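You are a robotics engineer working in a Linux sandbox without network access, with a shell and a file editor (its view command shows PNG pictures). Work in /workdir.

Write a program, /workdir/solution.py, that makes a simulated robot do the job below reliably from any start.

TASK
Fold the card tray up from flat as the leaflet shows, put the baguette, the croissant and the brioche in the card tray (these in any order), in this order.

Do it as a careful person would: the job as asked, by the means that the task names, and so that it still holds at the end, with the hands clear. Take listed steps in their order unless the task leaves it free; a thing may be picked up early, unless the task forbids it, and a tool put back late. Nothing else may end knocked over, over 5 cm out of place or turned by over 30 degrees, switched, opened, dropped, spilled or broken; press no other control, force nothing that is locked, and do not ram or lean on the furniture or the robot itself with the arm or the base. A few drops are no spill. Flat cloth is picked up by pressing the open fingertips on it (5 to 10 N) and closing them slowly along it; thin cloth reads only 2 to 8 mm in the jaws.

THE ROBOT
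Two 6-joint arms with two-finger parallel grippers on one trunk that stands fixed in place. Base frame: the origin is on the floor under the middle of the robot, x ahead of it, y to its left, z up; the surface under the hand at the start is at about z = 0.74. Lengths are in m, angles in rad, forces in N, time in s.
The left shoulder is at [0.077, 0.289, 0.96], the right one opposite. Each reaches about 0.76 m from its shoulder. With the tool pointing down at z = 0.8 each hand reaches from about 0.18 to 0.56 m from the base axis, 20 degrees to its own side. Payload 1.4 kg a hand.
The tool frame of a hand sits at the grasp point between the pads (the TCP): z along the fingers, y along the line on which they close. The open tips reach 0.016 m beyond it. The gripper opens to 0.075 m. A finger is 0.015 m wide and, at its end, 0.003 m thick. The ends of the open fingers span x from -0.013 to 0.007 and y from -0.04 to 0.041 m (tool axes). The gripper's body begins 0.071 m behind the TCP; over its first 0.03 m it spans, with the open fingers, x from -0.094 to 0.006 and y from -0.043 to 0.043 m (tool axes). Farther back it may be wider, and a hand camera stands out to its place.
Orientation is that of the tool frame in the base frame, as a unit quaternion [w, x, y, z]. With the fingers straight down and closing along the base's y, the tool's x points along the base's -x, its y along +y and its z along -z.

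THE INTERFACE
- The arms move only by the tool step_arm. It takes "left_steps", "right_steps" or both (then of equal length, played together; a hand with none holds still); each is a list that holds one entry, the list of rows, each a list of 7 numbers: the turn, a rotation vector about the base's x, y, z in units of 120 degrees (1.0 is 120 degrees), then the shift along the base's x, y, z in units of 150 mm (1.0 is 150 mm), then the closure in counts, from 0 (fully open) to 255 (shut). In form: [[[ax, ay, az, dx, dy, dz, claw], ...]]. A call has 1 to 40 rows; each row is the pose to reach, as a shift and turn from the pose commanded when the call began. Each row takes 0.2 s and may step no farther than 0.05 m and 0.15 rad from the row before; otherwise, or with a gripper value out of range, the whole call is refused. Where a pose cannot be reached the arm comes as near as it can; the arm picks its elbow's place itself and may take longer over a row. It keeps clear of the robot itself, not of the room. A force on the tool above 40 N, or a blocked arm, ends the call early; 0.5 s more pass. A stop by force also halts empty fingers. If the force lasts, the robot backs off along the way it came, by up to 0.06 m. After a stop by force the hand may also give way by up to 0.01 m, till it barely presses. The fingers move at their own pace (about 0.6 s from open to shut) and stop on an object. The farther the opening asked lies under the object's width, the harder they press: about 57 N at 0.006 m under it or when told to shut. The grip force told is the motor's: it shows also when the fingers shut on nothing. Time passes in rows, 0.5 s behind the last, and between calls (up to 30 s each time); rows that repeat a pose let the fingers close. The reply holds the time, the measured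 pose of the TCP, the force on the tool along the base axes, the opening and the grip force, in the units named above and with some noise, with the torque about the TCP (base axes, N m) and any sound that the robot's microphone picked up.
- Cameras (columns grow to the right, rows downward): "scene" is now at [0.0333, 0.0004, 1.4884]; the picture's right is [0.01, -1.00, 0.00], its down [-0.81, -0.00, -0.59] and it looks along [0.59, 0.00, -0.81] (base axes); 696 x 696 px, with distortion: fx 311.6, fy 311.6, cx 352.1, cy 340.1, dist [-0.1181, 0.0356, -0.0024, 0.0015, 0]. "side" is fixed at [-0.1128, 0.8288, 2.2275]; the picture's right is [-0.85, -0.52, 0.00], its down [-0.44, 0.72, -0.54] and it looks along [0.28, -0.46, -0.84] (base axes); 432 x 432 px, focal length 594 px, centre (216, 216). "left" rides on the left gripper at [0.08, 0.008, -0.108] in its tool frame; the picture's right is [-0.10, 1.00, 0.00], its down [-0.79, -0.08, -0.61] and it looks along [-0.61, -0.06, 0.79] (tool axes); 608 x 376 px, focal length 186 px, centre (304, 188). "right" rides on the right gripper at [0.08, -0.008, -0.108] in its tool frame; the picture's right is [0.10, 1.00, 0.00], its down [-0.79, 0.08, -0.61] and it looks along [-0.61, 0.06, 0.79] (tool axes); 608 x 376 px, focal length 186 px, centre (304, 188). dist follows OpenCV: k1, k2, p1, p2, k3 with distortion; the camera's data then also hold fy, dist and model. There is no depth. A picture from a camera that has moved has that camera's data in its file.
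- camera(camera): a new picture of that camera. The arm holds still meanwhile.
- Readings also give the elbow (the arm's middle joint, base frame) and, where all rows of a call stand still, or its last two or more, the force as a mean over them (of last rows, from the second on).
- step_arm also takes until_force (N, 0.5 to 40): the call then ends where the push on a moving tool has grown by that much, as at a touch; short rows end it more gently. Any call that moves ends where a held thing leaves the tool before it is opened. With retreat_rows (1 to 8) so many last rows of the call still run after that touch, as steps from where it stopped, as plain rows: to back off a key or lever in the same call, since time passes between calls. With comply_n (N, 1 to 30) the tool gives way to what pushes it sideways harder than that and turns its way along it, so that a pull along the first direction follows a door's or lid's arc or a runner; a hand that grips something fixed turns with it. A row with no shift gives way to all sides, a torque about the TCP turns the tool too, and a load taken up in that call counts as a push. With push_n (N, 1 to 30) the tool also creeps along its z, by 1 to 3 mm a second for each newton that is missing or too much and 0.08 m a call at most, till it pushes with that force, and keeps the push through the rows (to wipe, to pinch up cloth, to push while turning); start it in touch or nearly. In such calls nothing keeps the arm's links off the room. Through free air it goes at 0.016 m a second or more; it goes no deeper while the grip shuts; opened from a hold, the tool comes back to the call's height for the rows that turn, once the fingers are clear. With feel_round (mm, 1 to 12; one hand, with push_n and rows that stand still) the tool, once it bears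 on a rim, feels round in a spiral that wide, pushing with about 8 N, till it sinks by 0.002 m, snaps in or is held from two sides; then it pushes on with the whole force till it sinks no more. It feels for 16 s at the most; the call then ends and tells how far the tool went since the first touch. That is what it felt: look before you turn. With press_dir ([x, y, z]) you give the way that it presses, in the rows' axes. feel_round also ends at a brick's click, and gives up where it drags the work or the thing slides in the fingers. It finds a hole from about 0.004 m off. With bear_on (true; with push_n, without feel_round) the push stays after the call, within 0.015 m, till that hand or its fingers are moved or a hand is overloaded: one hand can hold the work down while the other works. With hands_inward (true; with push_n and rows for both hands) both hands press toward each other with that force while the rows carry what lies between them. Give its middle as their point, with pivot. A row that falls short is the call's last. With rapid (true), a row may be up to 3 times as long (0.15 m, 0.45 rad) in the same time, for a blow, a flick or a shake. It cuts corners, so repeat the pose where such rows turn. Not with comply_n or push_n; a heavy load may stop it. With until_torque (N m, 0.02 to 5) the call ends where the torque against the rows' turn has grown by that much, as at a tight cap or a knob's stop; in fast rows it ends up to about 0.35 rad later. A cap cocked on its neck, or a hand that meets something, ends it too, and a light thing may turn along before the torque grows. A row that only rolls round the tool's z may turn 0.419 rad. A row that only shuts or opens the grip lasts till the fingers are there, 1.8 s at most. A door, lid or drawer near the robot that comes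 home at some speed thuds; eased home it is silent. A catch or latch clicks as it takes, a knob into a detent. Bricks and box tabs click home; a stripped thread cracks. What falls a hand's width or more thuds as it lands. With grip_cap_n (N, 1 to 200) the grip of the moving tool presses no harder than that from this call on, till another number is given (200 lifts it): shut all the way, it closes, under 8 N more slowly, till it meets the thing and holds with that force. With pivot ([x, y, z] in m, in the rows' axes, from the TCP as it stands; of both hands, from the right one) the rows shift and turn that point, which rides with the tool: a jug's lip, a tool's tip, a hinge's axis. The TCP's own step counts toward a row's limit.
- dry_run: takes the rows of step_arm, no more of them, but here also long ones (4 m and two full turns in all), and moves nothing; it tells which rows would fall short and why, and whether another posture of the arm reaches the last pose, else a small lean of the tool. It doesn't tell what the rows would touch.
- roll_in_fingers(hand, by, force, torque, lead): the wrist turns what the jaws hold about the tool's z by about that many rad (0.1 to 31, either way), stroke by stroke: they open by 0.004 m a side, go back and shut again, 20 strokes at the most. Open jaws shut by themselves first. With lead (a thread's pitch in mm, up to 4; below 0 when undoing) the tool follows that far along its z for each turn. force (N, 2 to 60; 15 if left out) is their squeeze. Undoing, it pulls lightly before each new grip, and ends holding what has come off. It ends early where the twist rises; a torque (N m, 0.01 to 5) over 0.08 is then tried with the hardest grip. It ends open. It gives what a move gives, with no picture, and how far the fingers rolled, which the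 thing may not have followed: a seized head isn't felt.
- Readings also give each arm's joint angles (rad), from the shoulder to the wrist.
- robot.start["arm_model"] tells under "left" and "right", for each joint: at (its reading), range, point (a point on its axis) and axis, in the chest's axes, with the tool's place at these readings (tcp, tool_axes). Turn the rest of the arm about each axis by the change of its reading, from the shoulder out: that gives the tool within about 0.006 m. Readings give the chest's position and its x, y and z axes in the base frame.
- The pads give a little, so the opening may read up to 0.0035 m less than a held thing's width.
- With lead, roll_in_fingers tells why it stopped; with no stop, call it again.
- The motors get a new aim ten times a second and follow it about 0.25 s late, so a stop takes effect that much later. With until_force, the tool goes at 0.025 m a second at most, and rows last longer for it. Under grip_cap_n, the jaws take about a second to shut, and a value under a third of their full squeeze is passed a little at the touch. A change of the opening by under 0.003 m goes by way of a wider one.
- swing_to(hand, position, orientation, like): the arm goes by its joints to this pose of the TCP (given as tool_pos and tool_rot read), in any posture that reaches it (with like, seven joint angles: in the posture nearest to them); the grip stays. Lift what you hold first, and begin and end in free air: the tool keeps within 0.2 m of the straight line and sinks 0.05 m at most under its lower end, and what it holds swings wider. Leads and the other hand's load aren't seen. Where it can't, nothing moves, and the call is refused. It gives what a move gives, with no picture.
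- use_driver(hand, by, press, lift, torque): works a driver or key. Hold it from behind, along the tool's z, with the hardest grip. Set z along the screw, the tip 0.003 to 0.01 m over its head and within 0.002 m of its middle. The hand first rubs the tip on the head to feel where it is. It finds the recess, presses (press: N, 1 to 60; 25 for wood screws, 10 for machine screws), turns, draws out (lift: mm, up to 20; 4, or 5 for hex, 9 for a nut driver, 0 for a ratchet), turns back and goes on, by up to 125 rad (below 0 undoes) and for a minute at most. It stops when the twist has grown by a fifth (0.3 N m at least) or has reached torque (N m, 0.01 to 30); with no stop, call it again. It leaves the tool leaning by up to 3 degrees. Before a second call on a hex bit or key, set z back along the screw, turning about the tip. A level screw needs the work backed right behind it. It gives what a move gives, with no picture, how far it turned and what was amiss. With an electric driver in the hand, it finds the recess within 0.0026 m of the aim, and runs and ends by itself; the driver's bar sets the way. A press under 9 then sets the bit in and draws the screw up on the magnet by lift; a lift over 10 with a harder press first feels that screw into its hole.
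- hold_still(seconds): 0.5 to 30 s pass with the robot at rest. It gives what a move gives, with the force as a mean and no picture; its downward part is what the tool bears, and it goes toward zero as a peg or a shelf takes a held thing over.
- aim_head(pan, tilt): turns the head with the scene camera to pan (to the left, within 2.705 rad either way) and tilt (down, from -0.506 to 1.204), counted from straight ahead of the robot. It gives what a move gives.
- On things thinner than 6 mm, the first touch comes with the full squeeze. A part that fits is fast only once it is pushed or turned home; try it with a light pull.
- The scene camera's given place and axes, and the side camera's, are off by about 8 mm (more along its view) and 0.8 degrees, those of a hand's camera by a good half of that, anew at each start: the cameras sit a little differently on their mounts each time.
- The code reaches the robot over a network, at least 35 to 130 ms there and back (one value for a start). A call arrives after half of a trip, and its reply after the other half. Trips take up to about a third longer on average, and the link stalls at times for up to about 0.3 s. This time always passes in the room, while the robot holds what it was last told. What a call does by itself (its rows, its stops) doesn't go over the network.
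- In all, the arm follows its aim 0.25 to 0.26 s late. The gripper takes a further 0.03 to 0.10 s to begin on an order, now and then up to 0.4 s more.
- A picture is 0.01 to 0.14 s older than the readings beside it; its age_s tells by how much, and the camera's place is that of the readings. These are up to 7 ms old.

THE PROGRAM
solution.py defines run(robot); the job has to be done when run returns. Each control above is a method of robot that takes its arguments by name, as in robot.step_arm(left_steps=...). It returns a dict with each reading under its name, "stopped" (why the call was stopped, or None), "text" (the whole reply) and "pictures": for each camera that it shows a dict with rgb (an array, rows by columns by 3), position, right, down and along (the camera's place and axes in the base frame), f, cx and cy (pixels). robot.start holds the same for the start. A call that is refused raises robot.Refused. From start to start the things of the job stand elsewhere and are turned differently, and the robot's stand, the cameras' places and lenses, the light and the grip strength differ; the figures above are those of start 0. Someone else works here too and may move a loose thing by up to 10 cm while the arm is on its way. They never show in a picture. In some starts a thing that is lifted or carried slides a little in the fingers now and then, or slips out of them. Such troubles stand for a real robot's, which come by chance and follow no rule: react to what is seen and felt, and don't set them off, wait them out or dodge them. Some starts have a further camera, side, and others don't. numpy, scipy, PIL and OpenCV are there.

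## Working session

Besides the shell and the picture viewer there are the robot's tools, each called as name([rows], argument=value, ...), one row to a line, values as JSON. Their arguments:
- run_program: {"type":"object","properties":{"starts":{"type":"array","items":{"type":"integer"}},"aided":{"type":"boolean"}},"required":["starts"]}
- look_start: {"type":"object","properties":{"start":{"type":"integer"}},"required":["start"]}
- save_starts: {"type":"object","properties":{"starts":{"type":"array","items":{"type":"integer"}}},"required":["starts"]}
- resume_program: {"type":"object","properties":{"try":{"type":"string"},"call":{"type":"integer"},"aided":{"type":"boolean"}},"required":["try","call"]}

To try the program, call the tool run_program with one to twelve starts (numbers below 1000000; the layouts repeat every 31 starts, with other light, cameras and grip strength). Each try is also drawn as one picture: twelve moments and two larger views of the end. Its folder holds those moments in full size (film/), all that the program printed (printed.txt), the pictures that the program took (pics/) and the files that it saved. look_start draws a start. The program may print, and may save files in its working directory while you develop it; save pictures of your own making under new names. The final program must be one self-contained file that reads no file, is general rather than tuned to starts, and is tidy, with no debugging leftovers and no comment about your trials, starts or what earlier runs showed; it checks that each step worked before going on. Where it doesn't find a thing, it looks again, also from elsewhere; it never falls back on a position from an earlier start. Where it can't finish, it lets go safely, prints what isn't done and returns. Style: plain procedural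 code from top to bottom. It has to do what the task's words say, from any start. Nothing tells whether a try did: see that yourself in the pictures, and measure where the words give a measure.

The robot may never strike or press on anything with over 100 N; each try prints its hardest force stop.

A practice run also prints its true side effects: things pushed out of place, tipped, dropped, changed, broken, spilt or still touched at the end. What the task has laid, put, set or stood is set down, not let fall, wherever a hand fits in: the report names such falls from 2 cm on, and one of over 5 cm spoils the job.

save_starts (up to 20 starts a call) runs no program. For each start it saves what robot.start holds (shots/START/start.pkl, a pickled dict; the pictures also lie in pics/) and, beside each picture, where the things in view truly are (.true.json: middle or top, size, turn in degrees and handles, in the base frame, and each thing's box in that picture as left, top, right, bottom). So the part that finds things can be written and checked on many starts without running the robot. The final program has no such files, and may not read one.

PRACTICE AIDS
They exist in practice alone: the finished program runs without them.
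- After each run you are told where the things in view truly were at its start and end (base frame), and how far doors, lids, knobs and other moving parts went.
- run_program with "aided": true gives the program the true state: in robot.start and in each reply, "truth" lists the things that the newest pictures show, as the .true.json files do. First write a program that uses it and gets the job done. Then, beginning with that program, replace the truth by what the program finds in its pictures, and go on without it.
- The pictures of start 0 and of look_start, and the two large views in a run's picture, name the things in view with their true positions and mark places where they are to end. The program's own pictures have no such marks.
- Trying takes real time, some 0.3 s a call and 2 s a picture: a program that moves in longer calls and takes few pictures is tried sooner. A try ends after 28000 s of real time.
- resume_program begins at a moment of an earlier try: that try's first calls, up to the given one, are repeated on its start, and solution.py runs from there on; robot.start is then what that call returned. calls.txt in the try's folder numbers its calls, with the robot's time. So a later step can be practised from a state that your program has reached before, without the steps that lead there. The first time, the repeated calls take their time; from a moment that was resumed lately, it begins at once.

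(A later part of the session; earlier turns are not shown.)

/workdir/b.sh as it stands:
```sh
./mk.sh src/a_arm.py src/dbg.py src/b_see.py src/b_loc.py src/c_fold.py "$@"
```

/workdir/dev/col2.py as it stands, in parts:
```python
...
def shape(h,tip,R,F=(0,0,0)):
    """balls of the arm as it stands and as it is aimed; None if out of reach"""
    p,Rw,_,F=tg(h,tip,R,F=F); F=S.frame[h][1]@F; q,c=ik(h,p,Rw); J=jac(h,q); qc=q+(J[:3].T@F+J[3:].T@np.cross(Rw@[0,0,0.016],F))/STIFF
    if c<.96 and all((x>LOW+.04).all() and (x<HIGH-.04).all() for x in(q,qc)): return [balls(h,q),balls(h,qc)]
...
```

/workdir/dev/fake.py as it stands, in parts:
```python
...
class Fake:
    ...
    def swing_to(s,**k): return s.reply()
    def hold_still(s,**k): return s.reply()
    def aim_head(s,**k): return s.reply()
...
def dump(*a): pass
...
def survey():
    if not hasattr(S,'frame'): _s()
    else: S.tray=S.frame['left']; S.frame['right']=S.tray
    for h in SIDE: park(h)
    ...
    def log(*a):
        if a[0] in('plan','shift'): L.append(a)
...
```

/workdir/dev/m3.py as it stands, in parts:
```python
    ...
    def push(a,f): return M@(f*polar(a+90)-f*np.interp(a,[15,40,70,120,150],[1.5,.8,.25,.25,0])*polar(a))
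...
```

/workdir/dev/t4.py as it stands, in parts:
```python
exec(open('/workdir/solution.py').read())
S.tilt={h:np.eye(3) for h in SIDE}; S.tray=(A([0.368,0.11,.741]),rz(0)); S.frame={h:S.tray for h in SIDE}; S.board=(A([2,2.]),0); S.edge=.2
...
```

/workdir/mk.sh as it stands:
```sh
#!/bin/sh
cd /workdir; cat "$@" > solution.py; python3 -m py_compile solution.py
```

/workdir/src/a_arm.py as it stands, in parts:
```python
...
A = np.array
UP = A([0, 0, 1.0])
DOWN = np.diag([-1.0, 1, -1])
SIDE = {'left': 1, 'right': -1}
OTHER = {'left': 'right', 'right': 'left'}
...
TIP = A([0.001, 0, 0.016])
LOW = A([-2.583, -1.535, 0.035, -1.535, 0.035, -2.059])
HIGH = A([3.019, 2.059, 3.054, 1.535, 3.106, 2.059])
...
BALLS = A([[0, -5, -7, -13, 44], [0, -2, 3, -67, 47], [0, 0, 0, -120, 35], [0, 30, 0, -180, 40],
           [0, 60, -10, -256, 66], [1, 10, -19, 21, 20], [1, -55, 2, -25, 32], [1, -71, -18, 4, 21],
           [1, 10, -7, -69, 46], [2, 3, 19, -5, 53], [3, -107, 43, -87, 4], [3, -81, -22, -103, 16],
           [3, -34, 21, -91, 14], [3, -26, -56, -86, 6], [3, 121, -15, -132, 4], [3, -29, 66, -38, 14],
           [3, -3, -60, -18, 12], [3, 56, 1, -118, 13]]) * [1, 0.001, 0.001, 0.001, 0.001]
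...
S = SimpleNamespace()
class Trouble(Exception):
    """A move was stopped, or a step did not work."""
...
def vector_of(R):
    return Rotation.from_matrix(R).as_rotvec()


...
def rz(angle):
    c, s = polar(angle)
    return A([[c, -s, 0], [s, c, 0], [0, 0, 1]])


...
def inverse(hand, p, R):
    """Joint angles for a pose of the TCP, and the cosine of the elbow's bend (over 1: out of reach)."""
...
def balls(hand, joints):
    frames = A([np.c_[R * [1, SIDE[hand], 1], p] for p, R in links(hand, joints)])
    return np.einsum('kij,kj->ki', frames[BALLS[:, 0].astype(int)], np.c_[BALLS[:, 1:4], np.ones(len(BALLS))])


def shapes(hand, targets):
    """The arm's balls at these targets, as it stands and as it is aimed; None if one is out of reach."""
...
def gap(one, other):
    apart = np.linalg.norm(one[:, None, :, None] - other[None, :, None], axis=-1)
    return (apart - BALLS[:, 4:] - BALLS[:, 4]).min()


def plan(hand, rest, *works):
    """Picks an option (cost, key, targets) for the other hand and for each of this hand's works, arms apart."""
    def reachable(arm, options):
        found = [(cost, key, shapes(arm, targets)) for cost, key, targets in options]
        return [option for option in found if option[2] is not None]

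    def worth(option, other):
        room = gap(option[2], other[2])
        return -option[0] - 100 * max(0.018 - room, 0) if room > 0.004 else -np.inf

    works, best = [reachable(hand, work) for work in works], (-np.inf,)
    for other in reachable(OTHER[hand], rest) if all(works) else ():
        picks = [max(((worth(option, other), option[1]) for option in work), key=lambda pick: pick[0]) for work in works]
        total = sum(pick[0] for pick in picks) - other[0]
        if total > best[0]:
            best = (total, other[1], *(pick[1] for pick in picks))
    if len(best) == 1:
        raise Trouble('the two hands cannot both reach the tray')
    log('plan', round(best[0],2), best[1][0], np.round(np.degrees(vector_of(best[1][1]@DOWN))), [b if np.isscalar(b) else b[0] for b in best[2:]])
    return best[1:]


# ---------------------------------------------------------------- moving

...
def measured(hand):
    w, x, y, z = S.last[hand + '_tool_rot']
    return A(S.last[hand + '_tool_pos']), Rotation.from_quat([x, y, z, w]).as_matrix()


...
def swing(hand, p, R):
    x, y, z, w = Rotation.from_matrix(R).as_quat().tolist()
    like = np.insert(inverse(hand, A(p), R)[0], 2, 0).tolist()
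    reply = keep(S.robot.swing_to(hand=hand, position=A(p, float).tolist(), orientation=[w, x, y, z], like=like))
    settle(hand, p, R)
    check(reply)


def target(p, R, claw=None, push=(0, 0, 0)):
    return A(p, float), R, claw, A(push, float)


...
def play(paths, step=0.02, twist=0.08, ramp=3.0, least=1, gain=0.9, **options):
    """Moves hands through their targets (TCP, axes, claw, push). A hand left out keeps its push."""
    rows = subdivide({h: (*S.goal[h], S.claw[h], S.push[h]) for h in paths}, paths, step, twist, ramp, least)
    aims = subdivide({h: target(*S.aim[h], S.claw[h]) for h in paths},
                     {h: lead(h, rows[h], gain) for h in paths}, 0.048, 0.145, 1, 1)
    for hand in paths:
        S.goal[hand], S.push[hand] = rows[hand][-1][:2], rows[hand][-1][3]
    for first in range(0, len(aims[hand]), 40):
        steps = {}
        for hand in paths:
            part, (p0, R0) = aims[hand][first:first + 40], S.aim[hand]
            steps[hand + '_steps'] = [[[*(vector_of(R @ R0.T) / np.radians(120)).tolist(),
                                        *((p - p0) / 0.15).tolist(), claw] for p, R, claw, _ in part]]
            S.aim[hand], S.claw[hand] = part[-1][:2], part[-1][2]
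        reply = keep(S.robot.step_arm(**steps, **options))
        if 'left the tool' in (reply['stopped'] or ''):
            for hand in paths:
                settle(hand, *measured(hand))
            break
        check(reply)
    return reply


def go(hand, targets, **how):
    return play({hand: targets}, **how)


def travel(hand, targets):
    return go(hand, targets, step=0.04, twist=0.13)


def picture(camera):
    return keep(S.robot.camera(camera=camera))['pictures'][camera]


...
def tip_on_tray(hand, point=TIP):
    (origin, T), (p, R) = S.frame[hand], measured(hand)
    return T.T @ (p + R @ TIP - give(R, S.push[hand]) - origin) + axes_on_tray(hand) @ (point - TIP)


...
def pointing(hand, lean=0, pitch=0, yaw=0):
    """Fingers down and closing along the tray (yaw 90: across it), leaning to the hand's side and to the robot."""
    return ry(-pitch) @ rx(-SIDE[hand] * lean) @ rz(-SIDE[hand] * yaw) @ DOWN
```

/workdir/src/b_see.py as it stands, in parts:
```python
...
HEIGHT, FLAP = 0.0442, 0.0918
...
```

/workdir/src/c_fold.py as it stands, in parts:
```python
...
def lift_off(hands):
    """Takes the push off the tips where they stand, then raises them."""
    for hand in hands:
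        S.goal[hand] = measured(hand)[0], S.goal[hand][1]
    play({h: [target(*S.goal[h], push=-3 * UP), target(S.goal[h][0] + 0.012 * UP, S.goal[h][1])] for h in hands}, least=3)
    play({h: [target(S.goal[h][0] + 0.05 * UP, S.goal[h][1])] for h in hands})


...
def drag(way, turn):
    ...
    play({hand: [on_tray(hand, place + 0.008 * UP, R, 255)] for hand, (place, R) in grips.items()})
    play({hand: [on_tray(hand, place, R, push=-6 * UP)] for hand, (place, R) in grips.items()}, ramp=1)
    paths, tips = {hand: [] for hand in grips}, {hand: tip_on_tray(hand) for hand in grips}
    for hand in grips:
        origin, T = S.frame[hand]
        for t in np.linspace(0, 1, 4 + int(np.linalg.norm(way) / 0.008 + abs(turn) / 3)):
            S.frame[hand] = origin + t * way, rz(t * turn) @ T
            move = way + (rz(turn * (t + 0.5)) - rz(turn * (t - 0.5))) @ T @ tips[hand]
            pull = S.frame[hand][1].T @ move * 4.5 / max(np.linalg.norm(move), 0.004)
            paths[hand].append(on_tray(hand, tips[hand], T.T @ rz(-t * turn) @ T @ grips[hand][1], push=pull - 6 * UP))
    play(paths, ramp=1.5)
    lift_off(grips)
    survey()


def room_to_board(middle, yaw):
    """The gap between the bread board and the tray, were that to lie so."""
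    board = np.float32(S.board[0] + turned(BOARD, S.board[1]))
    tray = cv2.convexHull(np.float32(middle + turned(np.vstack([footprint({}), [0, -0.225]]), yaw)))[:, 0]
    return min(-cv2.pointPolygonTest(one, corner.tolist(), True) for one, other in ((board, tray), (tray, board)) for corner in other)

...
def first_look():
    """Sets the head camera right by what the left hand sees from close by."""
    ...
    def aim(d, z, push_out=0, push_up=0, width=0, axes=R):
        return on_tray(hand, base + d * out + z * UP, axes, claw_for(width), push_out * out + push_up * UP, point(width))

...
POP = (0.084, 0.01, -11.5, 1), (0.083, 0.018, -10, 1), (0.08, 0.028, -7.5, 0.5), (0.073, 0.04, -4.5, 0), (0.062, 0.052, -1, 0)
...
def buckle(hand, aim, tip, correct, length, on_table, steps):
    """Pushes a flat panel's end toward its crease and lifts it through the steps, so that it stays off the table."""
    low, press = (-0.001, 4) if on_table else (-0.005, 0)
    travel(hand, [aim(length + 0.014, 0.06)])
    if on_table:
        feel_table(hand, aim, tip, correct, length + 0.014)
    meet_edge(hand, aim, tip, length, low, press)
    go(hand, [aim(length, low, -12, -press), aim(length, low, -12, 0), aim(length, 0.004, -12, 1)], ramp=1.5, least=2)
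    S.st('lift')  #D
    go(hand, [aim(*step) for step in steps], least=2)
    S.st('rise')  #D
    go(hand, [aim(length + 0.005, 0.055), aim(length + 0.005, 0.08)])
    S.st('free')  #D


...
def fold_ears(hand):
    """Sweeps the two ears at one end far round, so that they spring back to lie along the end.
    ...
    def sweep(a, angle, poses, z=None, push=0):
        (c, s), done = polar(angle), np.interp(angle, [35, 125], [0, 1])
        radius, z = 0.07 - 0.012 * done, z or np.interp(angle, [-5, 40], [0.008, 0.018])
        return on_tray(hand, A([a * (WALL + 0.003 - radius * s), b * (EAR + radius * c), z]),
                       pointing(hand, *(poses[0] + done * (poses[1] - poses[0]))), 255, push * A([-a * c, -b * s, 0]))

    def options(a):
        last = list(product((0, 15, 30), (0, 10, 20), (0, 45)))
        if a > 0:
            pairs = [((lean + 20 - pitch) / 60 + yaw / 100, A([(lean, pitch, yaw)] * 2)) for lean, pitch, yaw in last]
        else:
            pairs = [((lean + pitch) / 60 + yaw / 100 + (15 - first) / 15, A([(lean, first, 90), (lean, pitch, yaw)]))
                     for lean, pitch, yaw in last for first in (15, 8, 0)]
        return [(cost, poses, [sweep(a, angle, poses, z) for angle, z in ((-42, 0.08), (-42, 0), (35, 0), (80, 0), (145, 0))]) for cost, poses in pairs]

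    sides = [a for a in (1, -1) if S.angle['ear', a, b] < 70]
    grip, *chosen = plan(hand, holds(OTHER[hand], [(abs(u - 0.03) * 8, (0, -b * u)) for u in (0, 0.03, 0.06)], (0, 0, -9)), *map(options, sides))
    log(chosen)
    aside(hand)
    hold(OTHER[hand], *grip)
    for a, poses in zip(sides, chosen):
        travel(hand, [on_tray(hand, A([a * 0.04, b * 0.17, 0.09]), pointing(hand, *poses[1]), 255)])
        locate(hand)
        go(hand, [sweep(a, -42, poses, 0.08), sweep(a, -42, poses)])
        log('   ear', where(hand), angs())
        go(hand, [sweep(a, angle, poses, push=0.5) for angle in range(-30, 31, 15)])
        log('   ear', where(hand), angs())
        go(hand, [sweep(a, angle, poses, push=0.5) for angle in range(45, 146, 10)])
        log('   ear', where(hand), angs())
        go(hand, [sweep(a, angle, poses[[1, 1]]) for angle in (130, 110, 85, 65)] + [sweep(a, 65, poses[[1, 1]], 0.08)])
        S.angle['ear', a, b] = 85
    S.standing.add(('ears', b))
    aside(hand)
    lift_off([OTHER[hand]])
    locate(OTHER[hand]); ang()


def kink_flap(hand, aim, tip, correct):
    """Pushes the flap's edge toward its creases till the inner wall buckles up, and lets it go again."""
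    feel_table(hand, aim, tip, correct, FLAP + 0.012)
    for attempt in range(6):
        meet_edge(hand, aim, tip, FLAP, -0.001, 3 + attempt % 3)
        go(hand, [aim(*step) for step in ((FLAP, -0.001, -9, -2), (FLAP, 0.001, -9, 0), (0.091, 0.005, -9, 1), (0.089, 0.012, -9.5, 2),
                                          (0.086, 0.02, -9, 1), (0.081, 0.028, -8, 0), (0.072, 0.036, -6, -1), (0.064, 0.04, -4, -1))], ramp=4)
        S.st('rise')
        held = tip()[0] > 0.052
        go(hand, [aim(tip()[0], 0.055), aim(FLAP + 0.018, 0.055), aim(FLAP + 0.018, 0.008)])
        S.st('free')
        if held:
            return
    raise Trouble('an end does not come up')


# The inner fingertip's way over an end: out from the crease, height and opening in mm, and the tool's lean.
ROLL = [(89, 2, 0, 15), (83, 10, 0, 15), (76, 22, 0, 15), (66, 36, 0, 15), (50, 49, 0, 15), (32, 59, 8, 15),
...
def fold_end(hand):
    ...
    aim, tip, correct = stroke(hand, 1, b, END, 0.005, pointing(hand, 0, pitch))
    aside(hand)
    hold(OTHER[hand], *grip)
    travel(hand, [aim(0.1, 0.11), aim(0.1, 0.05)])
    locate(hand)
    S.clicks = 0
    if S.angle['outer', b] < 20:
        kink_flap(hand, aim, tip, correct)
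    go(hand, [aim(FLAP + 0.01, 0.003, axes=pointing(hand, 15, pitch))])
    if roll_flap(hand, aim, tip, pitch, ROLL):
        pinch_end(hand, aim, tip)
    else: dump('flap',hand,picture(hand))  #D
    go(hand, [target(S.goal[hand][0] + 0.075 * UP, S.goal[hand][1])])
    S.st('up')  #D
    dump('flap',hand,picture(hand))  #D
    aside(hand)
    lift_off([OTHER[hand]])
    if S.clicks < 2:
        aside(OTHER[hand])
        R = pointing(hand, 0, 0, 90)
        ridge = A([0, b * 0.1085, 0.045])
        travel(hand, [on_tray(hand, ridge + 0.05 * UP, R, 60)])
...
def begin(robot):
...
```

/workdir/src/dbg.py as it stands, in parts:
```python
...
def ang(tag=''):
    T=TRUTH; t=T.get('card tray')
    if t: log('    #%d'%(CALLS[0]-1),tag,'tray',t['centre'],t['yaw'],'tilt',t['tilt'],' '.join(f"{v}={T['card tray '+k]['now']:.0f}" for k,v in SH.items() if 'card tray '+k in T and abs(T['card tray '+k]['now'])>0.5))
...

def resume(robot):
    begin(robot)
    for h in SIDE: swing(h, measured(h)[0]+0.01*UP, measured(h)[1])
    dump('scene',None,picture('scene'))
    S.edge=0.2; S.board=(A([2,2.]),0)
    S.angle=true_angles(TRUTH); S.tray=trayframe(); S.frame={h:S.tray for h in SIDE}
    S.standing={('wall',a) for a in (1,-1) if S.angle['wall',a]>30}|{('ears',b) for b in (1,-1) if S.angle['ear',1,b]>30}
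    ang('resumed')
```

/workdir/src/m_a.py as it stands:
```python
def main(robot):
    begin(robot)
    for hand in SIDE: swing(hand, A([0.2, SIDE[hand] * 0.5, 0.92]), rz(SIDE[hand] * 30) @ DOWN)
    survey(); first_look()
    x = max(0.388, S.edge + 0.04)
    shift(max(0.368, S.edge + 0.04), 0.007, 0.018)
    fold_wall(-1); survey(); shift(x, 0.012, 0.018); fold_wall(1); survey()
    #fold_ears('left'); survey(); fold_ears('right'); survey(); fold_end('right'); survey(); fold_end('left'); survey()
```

```bash
cd /workdir; cat > src/m_r.py <<'EOF'
import re
def main(robot):
    begin(robot)
    rng=np.random.default_rng(0); out=[]
    for hand in SIDE: swing(hand, A([0.2, SIDE[hand] * 0.5, 0.92]), rz(SIDE[hand] * 30) @ DOWN)
    for hand in SIDE:
        s=SIDE[hand]
        swing(hand,A([0.36,s*0.15,0.86]),pointing(hand,15,0,45))
        p0,R0=S.aim[hand]; n=0
        while n<220:
            R=pointing(hand,rng.uniform(0,45),rng.uniform(-10,25),rng.choice([0,0,45,90,90,90]))
            p=A([rng.uniform(0.17,0.33),s*rng.uniform(-0.1,0.36),rng.uniform(0.735,0.85)])-R@TIP
            q,st=inverse(hand,p,R)
            if st>0.88 or (q<LOW+0.04).any() or (q>HIGH-0.04).any(): continue
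            b=balls(hand,q); m=(np.hypot(*b[:,:2].T)-BALLS[:,4]).min()
            if not 0.1<m<0.22: continue
            t=robot.dry_run(**{hand+'_steps':[[[*(vector_of(R@R0.T)/np.radians(120)).tolist(),*((p-p0)/.15).tolist(),255]]]})['text']
            out.append((hand,p,R,t)); n+=1
        swing(hand, A([0.2, SIDE[hand] * 0.5, 0.92]), rz(SIDE[hand] * 30) @ DOWN)
    pickle.dump(out,open('scan.pkl','wb'))
EOF
./b.sh src/m_r.py
```

```text
(no output)
```

run_program(starts=[20], aided=true)

```text
start 20: the program ran to its end; ended at 55 s after 446 calls; force stops 0; side effects: none; picture: runs/068_start20/film.png
truly, at the start (base frame, m): card tray middle [0.389, 0.123, 0.741], turned -83.0 degrees; baguette middle [0.581, -0.311, 0.77], turned 173.0 degrees; card tray inside top [0.393, 0.123, 0.742], turned -83.0 degrees; croissant middle [0.407, -0.291, 0.771], turned 173.0 degrees; brioche middle [0.499, -0.271, 0.78], turned 173.0 degrees; card tray front wall middle [0.279, 0.109, 0.741], turned to 0.0 degrees (shut 90.0, open 0.0); card tray right front ear middle [0.3, -0.038, 0.741], turned to 0.0 degrees (shut 90.0, open 0.0); wooden bread board middle [0.494, -0.301, 0.746], turned 173.0 degrees; card tray right outer wall middle [0.406, -0.009, 0.741], turned to 0.0 degrees (shut 90.0, open 0.0); card tray right wall top middle [0.409, -0.033, 0.741], turned to 0.0 degrees (shut 90.0, open 0.0); card tray right inner wall middle [0.412, -0.057, 0.741], turned to 0.0 degrees (shut 90.0, open 0.0); card tray left front ear middle [0.262, 0.256, 0.741], turned to 0.0 degrees (shut 90.0, open 0.0); card tray left outer wall middle [0.372, 0.255, 0.741], turned to 0.0 degrees (shut 90.0, open 0.0); card tray left wall top middle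 [0.369, 0.279, 0.741], turned to 0.0 degrees (shut 90.0, open 0.0); card tray back wall middle [0.499, 0.137, 0.741], turned to 0.0 degrees (shut 90.0, open 0.0); card tray right back ear middle [0.516, -0.01, 0.741], turned to 0.0 degrees (shut 90.0, open 0.0)
truly, at the end (base frame, m): card tray middle [0.389, 0.123, 0.741], turned -83.0 degrees; baguette middle [0.581, -0.311, 0.77], turned 173.0 degrees; card tray inside top [0.393, 0.123, 0.742], turned -83.0 degrees; croissant middle [0.407, -0.291, 0.771], turned 173.0 degrees; brioche middle [0.499, -0.271, 0.78], turned 173.0 degrees; card tray left front ear middle [0.262, 0.256, 0.741], turned to 0.0 degrees (shut 90.0, open 0.0); card tray left inner wall middle [0.366, 0.303, 0.741], turned to 0.0 degrees (shut 90.0, open 0.0); card tray left wall top middle [0.369, 0.279, 0.741], turned to 0.0 degrees (shut 90.0, open 0.0); card tray left outer wall middle [0.372, 0.255, 0.741], turned to 0.0 degrees (shut 90.0, open 0.0); card tray left back ear middle [0.479, 0.284, 0.741], turned to 0.0 degrees (shut 90.0, open 0.0); wooden bread board middle [0.494, -0.301, 0.746], turned 173.0 degrees; card tray front wall middle [0.279, 0.109, 0.741], turned to 0.0 degrees (shut 90.0, open 0.0)
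truly, parts that move: card tray front wall turns from 90 (shut) to 0 (open) degrees: 0 at the start, 0 to 0 on the way, 0 at the end; card tray right front ear turns from 90 (shut) to 0 (open) degrees: 0 at the start, 0 to 0 on the way, 0 at the end; card tray right outer wall turns from 90 (shut) to 0 (open) degrees: 0 at the start, 0 to 0 on the way, 0 at the end; card tray right wall top turns from 90 (shut) to 0 (open) degrees: 0 at the start, 0 to 0 on the way, 0 at the end; card tray right inner wall turns from 90 (shut) to 0 (open) degrees: 0 at the start, 0 to 0 on the way, 0 at the end; card tray left front ear turns from 90 (shut) to 0 (open) degrees: 0 at the start, 0 to 0 on the way, 0 at the end; card tray left outer wall turns from 90 (shut) to 0 (open) degrees: 0 at the start, 0 to 0 on the way, 0 at the end; card tray left wall top turns from 90 (shut) to 0 (open) degrees: 0 at the start, 0 to 0 on the way, 0 at the end
```

```bash
cd /workdir; cat > dev/body.py <<'EOF'
import pickle,re; exec(open('/workdir/solution.py').read())
D=pickle.load(open('/workdir/runs/068_start20/scan.pkl','rb'))
from collections import Counter
print(Counter(re.sub(r'[-\d.]+','',t)[:90] for *_,t in D).most_common(6))
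y=A(['body' in t for *_,t in D]); B=A([balls(h,inverse(h,p,R)[0]) for h,p,R,t in D]); r=BALLS[:,4]
tips=A([p+R@TIP for h,p,R,t in D])
print(len(y),y.sum())
def score(m):
    o=np.argsort(m); ys=y[o]; err=[( (~ys[:k]).sum()+ys[k:].sum(),m[o][min(k,len(m)-1)]) for k in range(len(m))]
    return min(err), m[y].max(), (m[~y]<m[y].max()).sum()
print('cyl',score((np.hypot(B[...,0],B[...,1])-r).min(1)))
for X in (0.05,0.1,0.14,0.16):
  for Y in (0.05,0.1,0.15,0.2,0.25):
    for Z in (0,0.8,0.85,0.9):
      d=np.linalg.norm(np.maximum(np.stack([B[...,0]-X,abs(B[...,1])-Y,Z-B[...,2]],-1),0),axis=-1)-r
      s=score(d.min(1))
      if s[0][0]<70: print(X,Y,Z,s)
EOF
python3 dev/body.py
```

```text
[('every row is in reach', 287), ("right hand would fall short: row  (row : the arm would meet the robot's body; short by  m ", 78), ("left hand would fall short: row  (row : the arm would meet the robot's body; short by  m a", 75)]
440 153
cyl ((np.int64(133), np.float64(0.12839092695563156)), np.float64(0.21965005963508782), np.int64(287))
```

```bash
cd /workdir; cat >> dev/body.py <<'EOF'
Q=A([inverse(h,p,R)[0] for h,p,R,t in D]); side=A([SIDE[h] for h,*_ in D])
F={f'q{i}':Q[:,i] for i in range(6)}
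for k in range(len(r)):
    F[f'b{k}x']=B[:,k,0]-r[k]; F[f'b{k}r']=np.hypot(B[:,k,0],B[:,k,1])-r[k]; F[f'b{k}y']=B[:,k,1]*side; F[f'b{k}z']=B[:,k,2]
F['tx'],F['ty'],F['tz']=tips[:,0],tips[:,1]*side,tips[:,2]
cam=A([p+R@[0.1,0,-0.11] for h,p,R,t in D]); F['cx']=cam[:,0]; F['cy']=cam[:,1]*side; F['cr']=np.hypot(*cam[:,:2].T)
def tree(idx,d,pre):
    yy=y[idx]; print(pre,len(idx),yy.sum())
    if d==0 or min(yy.sum(),(~yy).sum())<3: return
    best=(1e9,)
    for n,f in F.items():
        o=np.argsort(f[idx]); c=np.cumsum(yy[o])[:-1]; k=np.arange(1,len(idx)); p1=c/k; p2=(yy.sum()-c)/(len(idx)-k)
        g=k*p1*(1-p1)+(len(idx)-k)*p2*(1-p2); j=g.argmin()
        if g[j]<best[0]: best=(g[j],n,f[idx][o][j])
    _,n,t=best
    tree(idx[F[n][idx]<=t],d-1,'  '*(4-d)+f'{n}<={t:.3f}'); tree(idx[F[n][idx]>t],d-1,'  '*(4-d)+f'{n}>{t:.3f}')
tree(np.arange(len(y)),3,'')
EOF
python3 dev/body.py | tail -16
```

```text
cyl ((np.int64(133), np.float64(0.12839092695563156)), np.float64(0.21965005963508782), np.int64(287))
 440 153
  b12x<=0.226 140 124
    b6z<=1.055 127 119
      b5x<=0.200 122 118
      b5x>0.200 5 1
    b6z>1.055 13 5
      b13x<=0.132 5 5
      b13x>0.132 8 0
  b12x>0.226 300 29
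    b15x<=0.284 75 25
      b17z<=0.890 26 23
      b17z>0.890 49 2
    b15x>0.284 225 4
      b17r<=0.195 6 3
      b17r>0.195 219 1
```

```bash
cd /workdir; cat >> dev/body.py <<'EOF'
res=[]
for X in (0.1,0.14,0.17,0.19):
  for Y in (0.1,0.14,0.18,0.22,0.26,0.3,0.35,0.5):
    for Z in (0.86,0.9,0.95,1.0,1.05,1.2):
      d=np.linalg.norm(np.maximum(np.stack([B[...,0]-X,abs(B[...,1])-Y,B[...,2]-Z],-1),0),axis=-1)-r
      s=score(d.min(1)); res.append((s[0][0],X,Y,Z,round(s[0][1],3),round(s[1],3),s[2]))
for x in sorted(res)[:8]: print(x)
for x in sorted(res,key=lambda x:x[-1])[:8]: print(x)
EOF
python3 dev/body.py | tail -16
```

```text
(np.int64(44), 0.14, 0.3, 0.86, np.float64(0.014), np.float64(0.054), np.int64(131))
(np.int64(44), 0.14, 0.35, 0.86, np.float64(0.014), np.float64(0.052), np.int64(125))
(np.int64(44), 0.14, 0.5, 0.86, np.float64(0.014), np.float64(0.052), np.int64(126))
(np.int64(46), 0.17, 0.5, 0.9, np.float64(-0.006), np.float64(0.014), np.int64(127))
(np.int64(47), 0.17, 0.35, 0.9, np.float64(-0.006), np.float64(0.014), np.int64(126))
(np.int64(48), 0.17, 0.35, 0.86, np.float64(-0.006), np.float64(0.028), np.int64(131))
(np.int64(48), 0.17, 0.5, 0.86, np.float64(-0.006), np.float64(0.028), np.int64(131))
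(np.int64(49), 0.14, 0.26, 0.86, np.float64(0.014), np.float64(0.06), np.int64(153))
(np.int64(53), 0.17, 0.5, 0.95, np.float64(-0.011), np.float64(-0.004), np.int64(69))
(np.int64(58), 0.17, 0.5, 1.0, np.float64(-0.015), np.float64(-0.004), np.int64(88))
(np.int64(60), 0.19, 0.5, 0.9, np.float64(-0.012), np.float64(-0.004), np.int64(89))
(np.int64(61), 0.17, 0.35, 1.05, np.float64(-0.025), np.float64(-0.004), np.int64(96))
(np.int64(60), 0.17, 0.5, 1.05, np.float64(-0.025), np.float64(-0.004), np.int64(96))
(np.int64(77), 0.1, 0.5, 0.9, np.float64(0.041), np.float64(0.063), np.int64(97))
(np.int64(57), 0.14, 0.5, 1.0, np.float64(-0.004), np.float64(0.012), np.int64(105))
(np.int64(79), 0.1, 0.5, 1.0, np.float64(0.035), np.float64(0.052), np.int64(107))
```

```bash
cd /workdir; cp -r src dev/src_068; python3 - <<'EOF'
import re
p='src/a_arm.py'; s=open(p).read()
a=s.index('def plan(hand'); b=s.index('# ---------------------------------------------------------------- moving')
s=s[:a]+'''def row(hand, p, R, claw):
    p0, R0 = S.aim[hand]
    return [*(vector_of(R @ R0.T) / np.radians(120)).tolist(), *((p - p0) / 0.15).tolist(), claw]


def passes(hand, targets, shape):
    """Whether the arm keeps clear of the robot's body at these targets, with a little to spare."""
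    if (shape[..., 0] - BALLS[:, 4]).min() > 0.22:
        return True
    rows = [row(hand, A([0.36, SIDE[hand] * 0.25, 0.88]), targets[0][1], 0)]
    rows += [row(hand, p - [0.007, 0, 0], R, 0) for p, R, _, _ in targets]
    return 'body' not in S.robot.dry_run(**{hand + '_steps': [rows]})['text']


def plan(hand, rest, *works):
    """Picks an option (cost, key, targets) for the other hand and for each of this hand's works, arms apart."""
    def reachable(arm, options):
        found = [(cost, key, targets, shapes(arm, targets)) for cost, key, targets in options]
        return [option for option in found if option[3] is not None]

    def price(option, other):
        room = gap(option[3], other[3])
        return option[0] + 100 * max(0.018 - room, 0) if room > 0.004 else np.inf

    rest, works = reachable(OTHER[hand], rest), [reachable(hand, work) for work in works]
    own = A([other[0] for other in rest])
    prices = [A([[price(option, other) for option in work] for other in rest]) for work in works]
    while rest and all(works):
        totals = own + sum(table.min(1) for table in prices)
        k = totals.argmin()
        if totals[k] == np.inf:
            break
        picks = [table[k].argmin() for table in prices]
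        if not passes(OTHER[hand], *rest[k][2:]):
            own[k] = np.inf
        for table, work, pick in zip(prices, works, picks):
            if not passes(hand, *work[pick][2:]):
                table[:, pick] = np.inf
        if own[k] + sum(table[k, pick] for table, pick in zip(prices, picks)) < np.inf:
            log('plan', round(totals[k],2), rest[k][1][0], np.round(np.degrees(vector_of(rest[k][1][1]@DOWN))))  #D
            return [rest[k][1]] + [work[pick][1] for work, pick in zip(works, picks)]
        log('plan: body')  #D
    raise Trouble('the two hands cannot both reach the tray')


'''+s[b:]
s=s.replace('''            part, (p0, R0) = aims[hand][first:first + 40], S.aim[hand]
            steps[hand + '_steps'] = [[[*(vector_of(R @ R0.T) / np.radians(120)).tolist(),
                                        *((p - p0) / 0.15).tolist(), claw] for p, R, claw, _ in part]]
''','''            part = aims[hand][first:first + 40]
            steps[hand + '_steps'] = [[row(hand, *aim[:3]) for aim in part]]
''')
open(p,'w').write(s)

p='src/c_fold.py'; s=open(p).read()
s=s.replace('''move * 4.5 / max(np.linalg.norm(move), 0.004)''','''move * 2 / max(np.linalg.norm(move), 0.004)''')
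s=s.replace('''    play(paths, ramp=1.5)
    lift_off(grips)
''','''    play(paths, ramp=1.5)
    for _ in range(4):
        misses = {hand: (tips[hand] - tip_on_tray(hand)) * [1, 1, 0] for hand in grips}
        log('   drag', *[(m[:2] * 1000).round() for m in misses.values()])  #D
        if max(map(np.linalg.norm, misses.values())) < 0.004:
            break
        play({hand: [target(*S.goal[hand], push=S.push[hand] + np.clip(S.frame[hand][1] @ miss * [130, 220, 0], -2, 2))]
              for hand, miss in misses.items()}, least=3, gain=0)
    lift_off(grips)
''')
s=s.replace('((-42, 0.08), (-42, 0), (35, 0)','((-32, 0.08), (-32, 0), (35, 0)').replace('[sweep(a, -42, poses, 0.08), sweep(a, -42, poses)]','[sweep(a, -32, poses, 0.08), sweep(a, -32, poses)]').replace('range(-30, 31, 15)','range(-15, 31, 15)')
s=s.replace('range(45, 146, 10)','range(50, 151, 10)').replace('(80, 0), (145, 0))','(80, 0), (150, 0))')
a=s.index('def kink_flap'); b=s.index("# The inner fingertip's way")
s=s[:a]+'''# The fingertip's way as it kinks an end flap, given like POP.
KINK = (0.09, 0.01, -11.5, 1), (0.087, 0.019, -11, 1), (0.081, 0.028, -9, 0), (0.072, 0.036, -6, -1), (0.064, 0.04, -4, -1)


'''+s[b:]
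s=s.replace("kink_flap(hand, aim, tip, correct)","buckle(hand, aim, tip, correct, FLAP, True, KINK)")
s=s.replace("    go(hand, [aim(FLAP + 0.01, 0.003, axes=pointing(hand, 15, pitch))])\n","    dump('flap',hand,picture(hand))  #D\n    go(hand, [aim(FLAP + 0.018, z, axes=pointing(hand, 15, pitch)) for z in (0.055, 0.003)])\n")
s=s.replace("    travel(hand, [aim(length + 0.014, 0.06)])\n","    travel(hand, [aim(length + 0.014, 0.06)])\n")
open(p,'w').write(s)

p='src/dbg.py'; s=open(p).read()
a=s.index('def resume')
s=s[:a]+'''def resume(robot,walls=(1,-1),ears=(),ends=()):
    begin(robot)
    for h in SIDE: swing(h, measured(h)[0]+0.01*UP, measured(h)[1])
    for a in walls: S.angle['wall',a]=85; S.standing.add(('wall',a))
    for b in ears: S.angle['ear',1,b]=S.angle['ear',-1,b]=85; S.standing.add(('ears',b))
    for b in ends: S.angle.update({(name, b): 90 for name in ('outer', 'top', 'inner')})
    survey(); first_look()
    ang('resumed')
'''
open(p,'w').write(s)
EOF
cat > src/m_w.py <<'EOF'
def main(robot):
    resume(robot)
    fold_ears('left'); survey(); fold_ears('right'); survey(); fold_end('right'); survey(); fold_end('left'); survey()
EOF
sed -i 's/^    #fold_ears/    fold_ears/' src/m_a.py
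sed -i 's/    def hold_still(s/    def dry_run(s,**k): return dict(text="")\n    def hold_still(s/; s/^def roll_flap.*/def roll_flap(*a): return True\ndef raise_wall(*a): return True/; s/h+._wrist_force.:\[0,0,0\]/h+"_wrist_force":[0,0,0],h+"_gripper_force":0/' dev/fake.py
./b.sh src/m_a.py; time python3 dev/fake.py 20
```

```text
20 edge 0.20 [0.39 0.11] [1.11, 0.79, 1.11, -0.15, 0.22, 0.3, 0.21, 0.21] 188 372
real	0m5.202s
user	0m5.174s
sys	0m0.123s
```

run_program(starts=[1,7,2,11], aided=true)

```text
start 1: the program ran to its end; ended at 370 s after 212 calls; force stops 1, the hardest at 40 N; side effects: card tray is still touched; picture: runs/069_start1/film.png
truly, at the start (base frame, m): card tray middle [0.413, 0.098, 0.741], turned -84.0 degrees; baguette middle [0.496, -0.276, 0.77], turned -59.0 degrees; card tray inside top [0.417, 0.098, 0.742], turned -84.0 degrees; croissant middle [0.587, -0.426, 0.771], turned -59.0 degrees; brioche middle [0.515, -0.365, 0.78], turned -59.0 degrees; card tray front wall middle [0.303, 0.086, 0.741], turned to 0.0 degrees (shut 90.0, open 0.0); card tray right front ear middle [0.32, -0.061, 0.741], turned to 0.0 degrees (shut 90.0, open 0.0); card tray right outer wall middle [0.427, -0.035, 0.741], turned to 0.0 degrees (shut 90.0, open 0.0); card tray right wall top middle [0.43, -0.059, 0.741], turned to 0.0 degrees (shut 90.0, open 0.0); card tray right inner wall middle [0.432, -0.083, 0.741], turned to 0.0 degrees (shut 90.0, open 0.0); card tray left front ear middle [0.289, 0.233, 0.741], turned to 0.0 degrees (shut 90.0, open 0.0); card tray left outer wall middle [0.4, 0.23, 0.741], turned to 0.0 degrees (shut 90.0, open 0.0); card tray left wall top middle [0.397, 0.254, 0.741], turned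 to 0.0 degrees (shut 90.0, open 0.0); card tray back wall middle [0.523, 0.109, 0.741], turned to 0.0 degrees (shut 90.0, open 0.0); card tray right back ear middle [0.537, -0.038, 0.741], turned to 0.0 degrees (shut 90.0, open 0.0); card tray left inner wall middle [0.394, 0.278, 0.741], turned to 0.0 degrees (shut 90.0, open 0.0)
truly, at the end (base frame, m): card tray middle [0.402, 0.115, 0.741], turned -94.0 degrees; baguette middle [0.496, -0.276, 0.77], turned -59.0 degrees; card tray inside top [0.406, 0.115, 0.742], turned -94.0 degrees; croissant middle [0.587, -0.426, 0.771], turned -59.0 degrees; brioche middle [0.515, -0.365, 0.78], turned -59.0 degrees; card tray right back ear middle [0.489, -0.039, 0.76], turned to -8.5 degrees (shut 90.0, open 0.0); card tray left front ear middle [0.359, 0.23, 0.765], turned to 85.1 degrees (shut 90.0, open 0.0); card tray left back ear middle [0.463, 0.225, 0.768], turned to 82.4 degrees (shut 90.0, open 0.0); card tray left outer wall middle [0.411, 0.248, 0.741], turned to 0.0 degrees (shut 90.0, open 0.0); card tray front wall middle [0.312, 0.122, 0.763], turned to 85.5 degrees (shut 90.0, open 0.0); card tray back wall middle [0.494, 0.109, 0.763], turned to 80.2 degrees (shut 90.0, open 0.0); card tray left wall top middle [0.413, 0.272, 0.741], turned to 0.4 degrees (shut 90.0, open 0.0); card tray right inner wall middle [0.389, -0.065, 0.742], turned to -0.0 degrees (shut 90.0, open 0.0); card tray right wall top middle [0.391, -0.041, 0.741], turned to 0.3 degrees (shut 90.0, open 0.0); card tray right outer wall middle [0.392, -0.017, 0.741], turned to 0.4 degrees (shut 90.0, open 0.0); card tray left inner wall middle [0.414, 0.296, 0.741], turned to 0.5 degrees (shut 90.0, open 0.0)
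truly, parts that move: card tray front wall turns from 90 (shut) to 0 (open) degrees: 0 at the start, 0 to 145.7 on the way, 85.5 at the end; card tray right front ear turns from 90 (shut) to 0 (open) degrees: 0 at the start, -19.4 to 0 on the way, -7.3 at the end; card tray right outer wall turns from 90 (shut) to 0 (open) degrees: 0 at the start, -0.1 to 1.2 on the way, 0.4 at the end; card tray right wall top turns from 90 (shut) to 0 (open) degrees: 0 at the start, 0 to 0.4 on the way, 0.3 at the end; card tray right inner wall turns from 90 (shut) to 0 (open) degrees: 0 at the start, 0 to 0 on the way, -0 at the end; card tray left front ear turns from 90 (shut) to 0 (open) degrees: 0 at the start, -20.1 to 166.7 on the way, 85.1 at the end; card tray left outer wall turns from 90 (shut) to 0 (open) degrees: 0 at the start, -6.4 to 0.3 on the way, 0 at the end; card tray left wall top turns from 90 (shut) to 0 (open) degrees: 0 at the start, -0.4 to 2.8 on the way, 0.4 at the end
TROUBLE stopped in row 3 (right hand): the force on the tool passed its limit at 40 N (the readings are from after the stop); the commanded pose is now the measured one

start 7: the program ran to its end; ended at 35 s after 25 calls; force stops 0; side effects: card tray right side is still touched; card tray left side is still touched; picture: runs/069_start7/film.png
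truly, at the start (base frame, m): card tray middle [0.507, 0.244, 0.741], turned -63.0 degrees; baguette middle [0.555, -0.245, 0.77], turned 167.0 degrees; card tray inside top [0.511, 0.246, 0.742], turned -63.0 degrees; croissant middle [0.384, -0.204, 0.771], turned 167.0 degrees; brioche middle [0.478, -0.196, 0.78], turned 167.0 degrees; wooden bread board middle [0.469, -0.224, 0.746], turned 167.0 degrees; card tray front wall middle [0.409, 0.194, 0.741], turned to 0.0 degrees (shut 90.0, open 0.0); card tray left front ear middle [0.343, 0.327, 0.741], turned to 0.0 degrees (shut 90.0, open 0.0); card tray right front ear middle [0.477, 0.063, 0.741], turned to 0.0 degrees (shut 90.0, open 0.0); card tray left outer wall middle [0.448, 0.363, 0.741], turned to 0.0 degrees (shut 90.0, open 0.0); card tray left wall top middle [0.437, 0.385, 0.741], turned to 0.0 degrees (shut 90.0, open 0.0); card tray left inner wall middle [0.426, 0.406, 0.741], turned to 0.0 degrees (shut 90.0, open 0.0); card tray right outer wall middle [0.567, 0.126, 0.741], turned to 0.0 degrees (shut 90.0, open 0.0); card tray right wall top middle [0.578, 0.104, 0.741], turned to 0.0 degrees (shut 90.0, open 0.0); card tray right inner wall middle [0.589, 0.083, 0.741], turned to 0.0 degrees (shut 90.0, open 0.0); card tray back wall middle [0.606, 0.294, 0.741], turned to 0.0 degrees (shut 90.0, open 0.0)
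truly, at the end (base frame, m): card tray middle [0.399, 0.17, 0.741], turned -84.0 degrees; baguette middle [0.555, -0.245, 0.77], turned 167.0 degrees; card tray inside top [0.403, 0.17, 0.742], turned -84.0 degrees; croissant middle [0.384, -0.204, 0.771], turned 167.0 degrees; brioche middle [0.478, -0.196, 0.78], turned 167.0 degrees; card tray left wall top middle [0.382, 0.326, 0.741], turned to 0.4 degrees (shut 90.0, open 0.0); card tray left outer wall middle [0.385, 0.302, 0.741], turned to -0.0 degrees (shut 90.0, open 0.0); card tray right front ear middle [0.307, 0.011, 0.741], turned to 0.0 degrees (shut 90.0, open 0.0); card tray left inner wall middle [0.379, 0.35, 0.741], turned to -0.0 degrees (shut 90.0, open 0.0); card tray right wall top middle [0.416, 0.014, 0.741], turned to 0.2 degrees (shut 90.0, open 0.0); card tray right outer wall middle [0.413, 0.038, 0.741], turned to -0.0 degrees (shut 90.0, open 0.0); card tray right inner wall middle [0.419, -0.01, 0.741], turned to -0.0 degrees (shut 90.0, open 0.0); card tray left front ear middle [0.275, 0.305, 0.741], turned to 0.0 degrees (shut 90.0, open 0.0); card tray left back ear middle [0.491, 0.329, 0.741], turned to 0.0 degrees (shut 90.0, open 0.0); card tray front wall middle [0.289, 0.158, 0.741], turned to 0.0 degrees (shut 90.0, open 0.0); card tray right back ear middle [0.523, 0.035, 0.741], turned to 0.0 degrees (shut 90.0, open 0.0)
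truly, parts that move: card tray front wall turns from 90 (shut) to 0 (open) degrees: 0 at the start, 0 to 0 on the way, 0 at the end; card tray left front ear turns from 90 (shut) to 0 (open) degrees: 0 at the start, 0 to 0 on the way, 0 at the end; card tray right front ear turns from 90 (shut) to 0 (open) degrees: 0 at the start, 0 to 0 on the way, 0 at the end; card tray left outer wall turns from 90 (shut) to 0 (open) degrees: 0 at the start, 0 to 0 on the way, -0 at the end; card tray left wall top turns from 90 (shut) to 0 (open) degrees: 0 at the start, 0 to 0.4 on the way, 0.4 at the end; card tray left inner wall turns from 90 (shut) to 0 (open) degrees: 0 at the start, 0 to 0 on the way, -0 at the end; card tray right outer wall turns from 90 (shut) to 0 (open) degrees: 0 at the start, 0 to 0 on the way, -0 at the end; card tray right wall top turns from 90 (shut) to 0 (open) degrees: 0 at the start, 0 to 0.2 on the way, 0.2 at the end
TROUBLE a pose is out of reach

start 2: the program ran to its end; ended at 315 s after 183 calls; force stops 1, the hardest at 40 N; side effects: none; picture: runs/069_start2/film.png
truly, at the start (base frame, m): card tray middle [0.482, 0.202, 0.741], turned 85.0 degrees; baguette middle [0.509, -0.163, 0.77], turned -121.0 degrees; card tray inside top [0.478, 0.202, 0.742], turned 85.0 degrees; croissant middle [0.418, -0.313, 0.771], turned -121.0 degrees; brioche middle [0.439, -0.221, 0.78], turned -121.0 degrees; card tray left back ear middle [0.36, 0.065, 0.741], turned to 0.0 degrees (shut 90.0, open 0.0); card tray back wall middle [0.372, 0.212, 0.741], turned to 0.0 degrees (shut 90.0, open 0.0); card tray left wall top middle [0.467, 0.045, 0.741], turned to 0.0 degrees (shut 90.0, open 0.0); card tray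 left outer wall middle [0.47, 0.07, 0.741], turned to 0.0 degrees (shut 90.0, open 0.0); card tray left inner wall middle [0.465, 0.021, 0.741], turned to 0.0 degrees (shut 90.0, open 0.0); wooden bread board middle [0.463, -0.238, 0.746], turned -121.0 degrees; card tray right back ear middle [0.387, 0.359, 0.741], turned to 0.0 degrees (shut 90.0, open 0.0); card tray left front ear middle [0.577, 0.045, 0.741], turned to 0.0 degrees (shut 90.0, open 0.0); card tray right outer wall middle [0.494, 0.334, 0.741], turned to 0.0 degrees (shut 90.0, open 0.0); card tray front wall middle [0.592, 0.192, 0.741], turned to 0.0 degrees (shut 90.0, open 0.0)
truly, at the end (base frame, m): card tray middle [0.416, 0.164, 0.741], turned 95.0 degrees; baguette middle [0.509, -0.163, 0.77], turned -121.0 degrees; card tray inside top [0.412, 0.164, 0.742], turned 95.0 degrees; croissant middle [0.418, -0.313, 0.771], turned -121.0 degrees; brioche middle [0.439, -0.221, 0.78], turned -121.0 degrees; card tray right front ear middle [0.488, 0.319, 0.762], turned to 7.7 degrees (shut 90.0, open 0.0); card tray front wall middle [0.507, 0.173, 0.763], turned to 84.1 degrees (shut 90.0, open 0.0); card tray right inner wall middle [0.4, 0.345, 0.742], turned to 0.1 degrees (shut 90.0, open 0.0); card tray right wall top middle [0.402, 0.321, 0.742], turned to 0.3 degrees (shut 90.0, open 0.0); card tray back wall middle [0.326, 0.156, 0.763], turned to 82.7 degrees (shut 90.0, open 0.0); card tray right outer wall middle [0.404, 0.297, 0.741], turned to 0.6 degrees (shut 90.0, open 0.0); card tray left outer wall middle [0.429, 0.032, 0.741], turned to -0.0 degrees (shut 90.0, open 0.0); card tray left front ear middle [0.521, 0.025, 0.761], turned to -1.1 degrees (shut 90.0, open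 0.0); card tray left wall top middle [0.431, 0.008, 0.741], turned to 0.3 degrees (shut 90.0, open 0.0); card tray left back ear middle [0.339, 0.008, 0.761], turned to -0.9 degrees (shut 90.0, open 0.0); card tray left inner wall middle [0.433, -0.016, 0.741], turned to 0.0 degrees (shut 90.0, open 0.0)
truly, parts that move: card tray left back ear turns from 90 (shut) to 0 (open) degrees: 0 at the start, -9.3 to 0.1 on the way, -0.9 at the end; card tray back wall turns from 90 (shut) to 0 (open) degrees: 0 at the start, 0 to 141.8 on the way, 82.7 at the end; card tray left wall top turns from 90 (shut) to 0 (open) degrees: 0 at the start, -0.1 to 0.3 on the way, 0.3 at the end; card tray left outer wall turns from 90 (shut) to 0 (open) degrees: 0 at the start, -0.1 to 0.7 on the way, -0 at the end; card tray left inner wall turns from 90 (shut) to 0 (open) degrees: 0 at the start, 0 to 0.1 on the way, 0 at the end; card tray right back ear turns from 90 (shut) to 0 (open) degrees: 0 at the start, -3.8 to 19.8 on the way, 5 at the end; card tray left front ear turns from 90 (shut) to 0 (open) degrees: 0 at the start, -11.7 to 0.7 on the way, -1.1 at the end; card tray right outer wall turns from 90 (shut) to 0 (open) degrees: 0 at the start, -2.8 to 0.9 on the way, 0.6 at the end
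TROUBLE stopped in row 9 (left hand): the force on the tool passed its limit at 40 N (the readings are from after the stop); the commanded pose is now the measured one

start 11: the program ran to its end; ended at 312 s after 180 calls; force stops 1, the hardest at 42 N; side effects: card tray is still touched; picture: runs/069_start11/film.png
truly, at the start (base frame, m): card tray middle [0.407, 0.211, 0.741], turned -115.0 degrees; baguette middle [0.299, -0.279, 0.77], turned 28.0 degrees; card tray inside top [0.411, 0.209, 0.742], turned -115.0 degrees; croissant middle [0.454, -0.196, 0.771], turned 28.0 degrees; brioche middle [0.389, -0.264, 0.78], turned 28.0 degrees; card tray right outer wall middle [0.35, 0.091, 0.741], turned to 0.0 degrees (shut 90.0, open 0.0); card tray right front ear middle [0.245, 0.124, 0.741], turned to 0.0 degrees (shut 90.0, open 0.0); card tray right wall top middle [0.34, 0.069, 0.741], turned to 0.0 degrees (shut 90.0, open 0.0); card tray right inner wall middle [0.33, 0.047, 0.741], turned to 0.0 degrees (shut 90.0, open 0.0); wooden bread board middle [0.377, -0.237, 0.746], turned 28.0 degrees; card tray front wall middle [0.307, 0.258, 0.741], turned to 0.0 degrees (shut 90.0, open 0.0); card tray right back ear middle [0.442, 0.03, 0.741], turned to 0.0 degrees (shut 90.0, open 0.0); card tray back wall middle [0.507, 0.163, 0.741], turned to 0.0 degrees (shut 90.0, open 0.0); card tray left outer wall middle [0.464, 0.331, 0.741], turned to 0.0 degrees (shut 90.0, open 0.0); card tray left front ear middle [0.372, 0.391, 0.741], turned to 0.0 degrees (shut 90.0, open 0.0); card tray left wall top middle [0.475, 0.353, 0.741], turned to 0.0 degrees (shut 90.0, open 0.0)
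truly, at the end (base frame, m): card tray middle [0.38, 0.15, 0.741], turned -91.0 degrees; baguette middle [0.299, -0.279, 0.77], turned 28.0 degrees; card tray inside top [0.384, 0.15, 0.742], turned -91.0 degrees; croissant middle [0.454, -0.196, 0.771], turned 28.0 degrees; brioche middle [0.389, -0.264, 0.78], turned 28.0 degrees; card tray left front ear middle [0.289, 0.299, 0.761], turned to -4.3 degrees (shut 90.0, open 0.0); card tray right outer wall middle [0.379, 0.017, 0.741], turned to 0.7 degrees (shut 90.0, open 0.0); card tray right wall top middle [0.378, -0.007, 0.742], turned to 0.4 degrees (shut 90.0, open 0.0); card tray right inner wall middle [0.378, -0.031, 0.742], turned to -0.0 degrees (shut 90.0, open 0.0); card tray back wall middle [0.472, 0.149, 0.763], turned to 79.9 degrees (shut 90.0, open 0.0); card tray front wall middle [0.29, 0.151, 0.763], turned to 85.8 degrees (shut 90.0, open 0.0); card tray right back ear middle [0.475, 0.001, 0.76], turned to -6.4 degrees (shut 90.0, open 0.0); card tray right front ear middle [0.282, 0.003, 0.761], turned to -8.8 degrees (shut 90.0, open 0.0); card tray left inner wall middle [0.382, 0.331, 0.741], turned to 0.1 degrees (shut 90.0, open 0.0); card tray left wall top middle [0.382, 0.307, 0.741], turned to -0.2 degrees (shut 90.0, open 0.0); card tray left outer wall middle [0.382, 0.283, 0.741], turned to 0.0 degrees (shut 90.0, open 0.0)
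truly, parts that move: card tray right outer wall turns from 90 (shut) to 0 (open) degrees: 0 at the start, -0.1 to 1.5 on the way, 0.7 at the end; card tray right front ear turns from 90 (shut) to 0 (open) degrees: 0 at the start, -21.5 to 0.2 on the way, -8.8 at the end; card tray right wall top turns from 90 (shut) to 0 (open) degrees: 0 at the start, 0 to 0.5 on the way, 0.4 at the end; card tray right inner wall turns from 90 (shut) to 0 (open) degrees: 0 at the start, 0 to 0 on the way, -0 at the end; card tray front wall turns from 90 (shut) to 0 (open) degrees: 0 at the start, 0 to 146.6 on the way, 85.8 at the end; card tray right back ear turns from 90 (shut) to 0 (open) degrees: 0 at the start, -18.1 to 1.2 on the way, -6.4 at the end; card tray back wall turns from 90 (shut) to 0 (open) degrees: 0 at the start, 0 to 145.2 on the way, 79.9 at the end; card tray left outer wall turns from 90 (shut) to 0 (open) degrees: 0 at the start, -3.8 to 0.8 on the way, 0 at the end
TROUBLE stopped in row 5 (left hand): the force on the tool passed its limit at 42 N (the readings are from after the stop); the commanded pose is now the measured one
```

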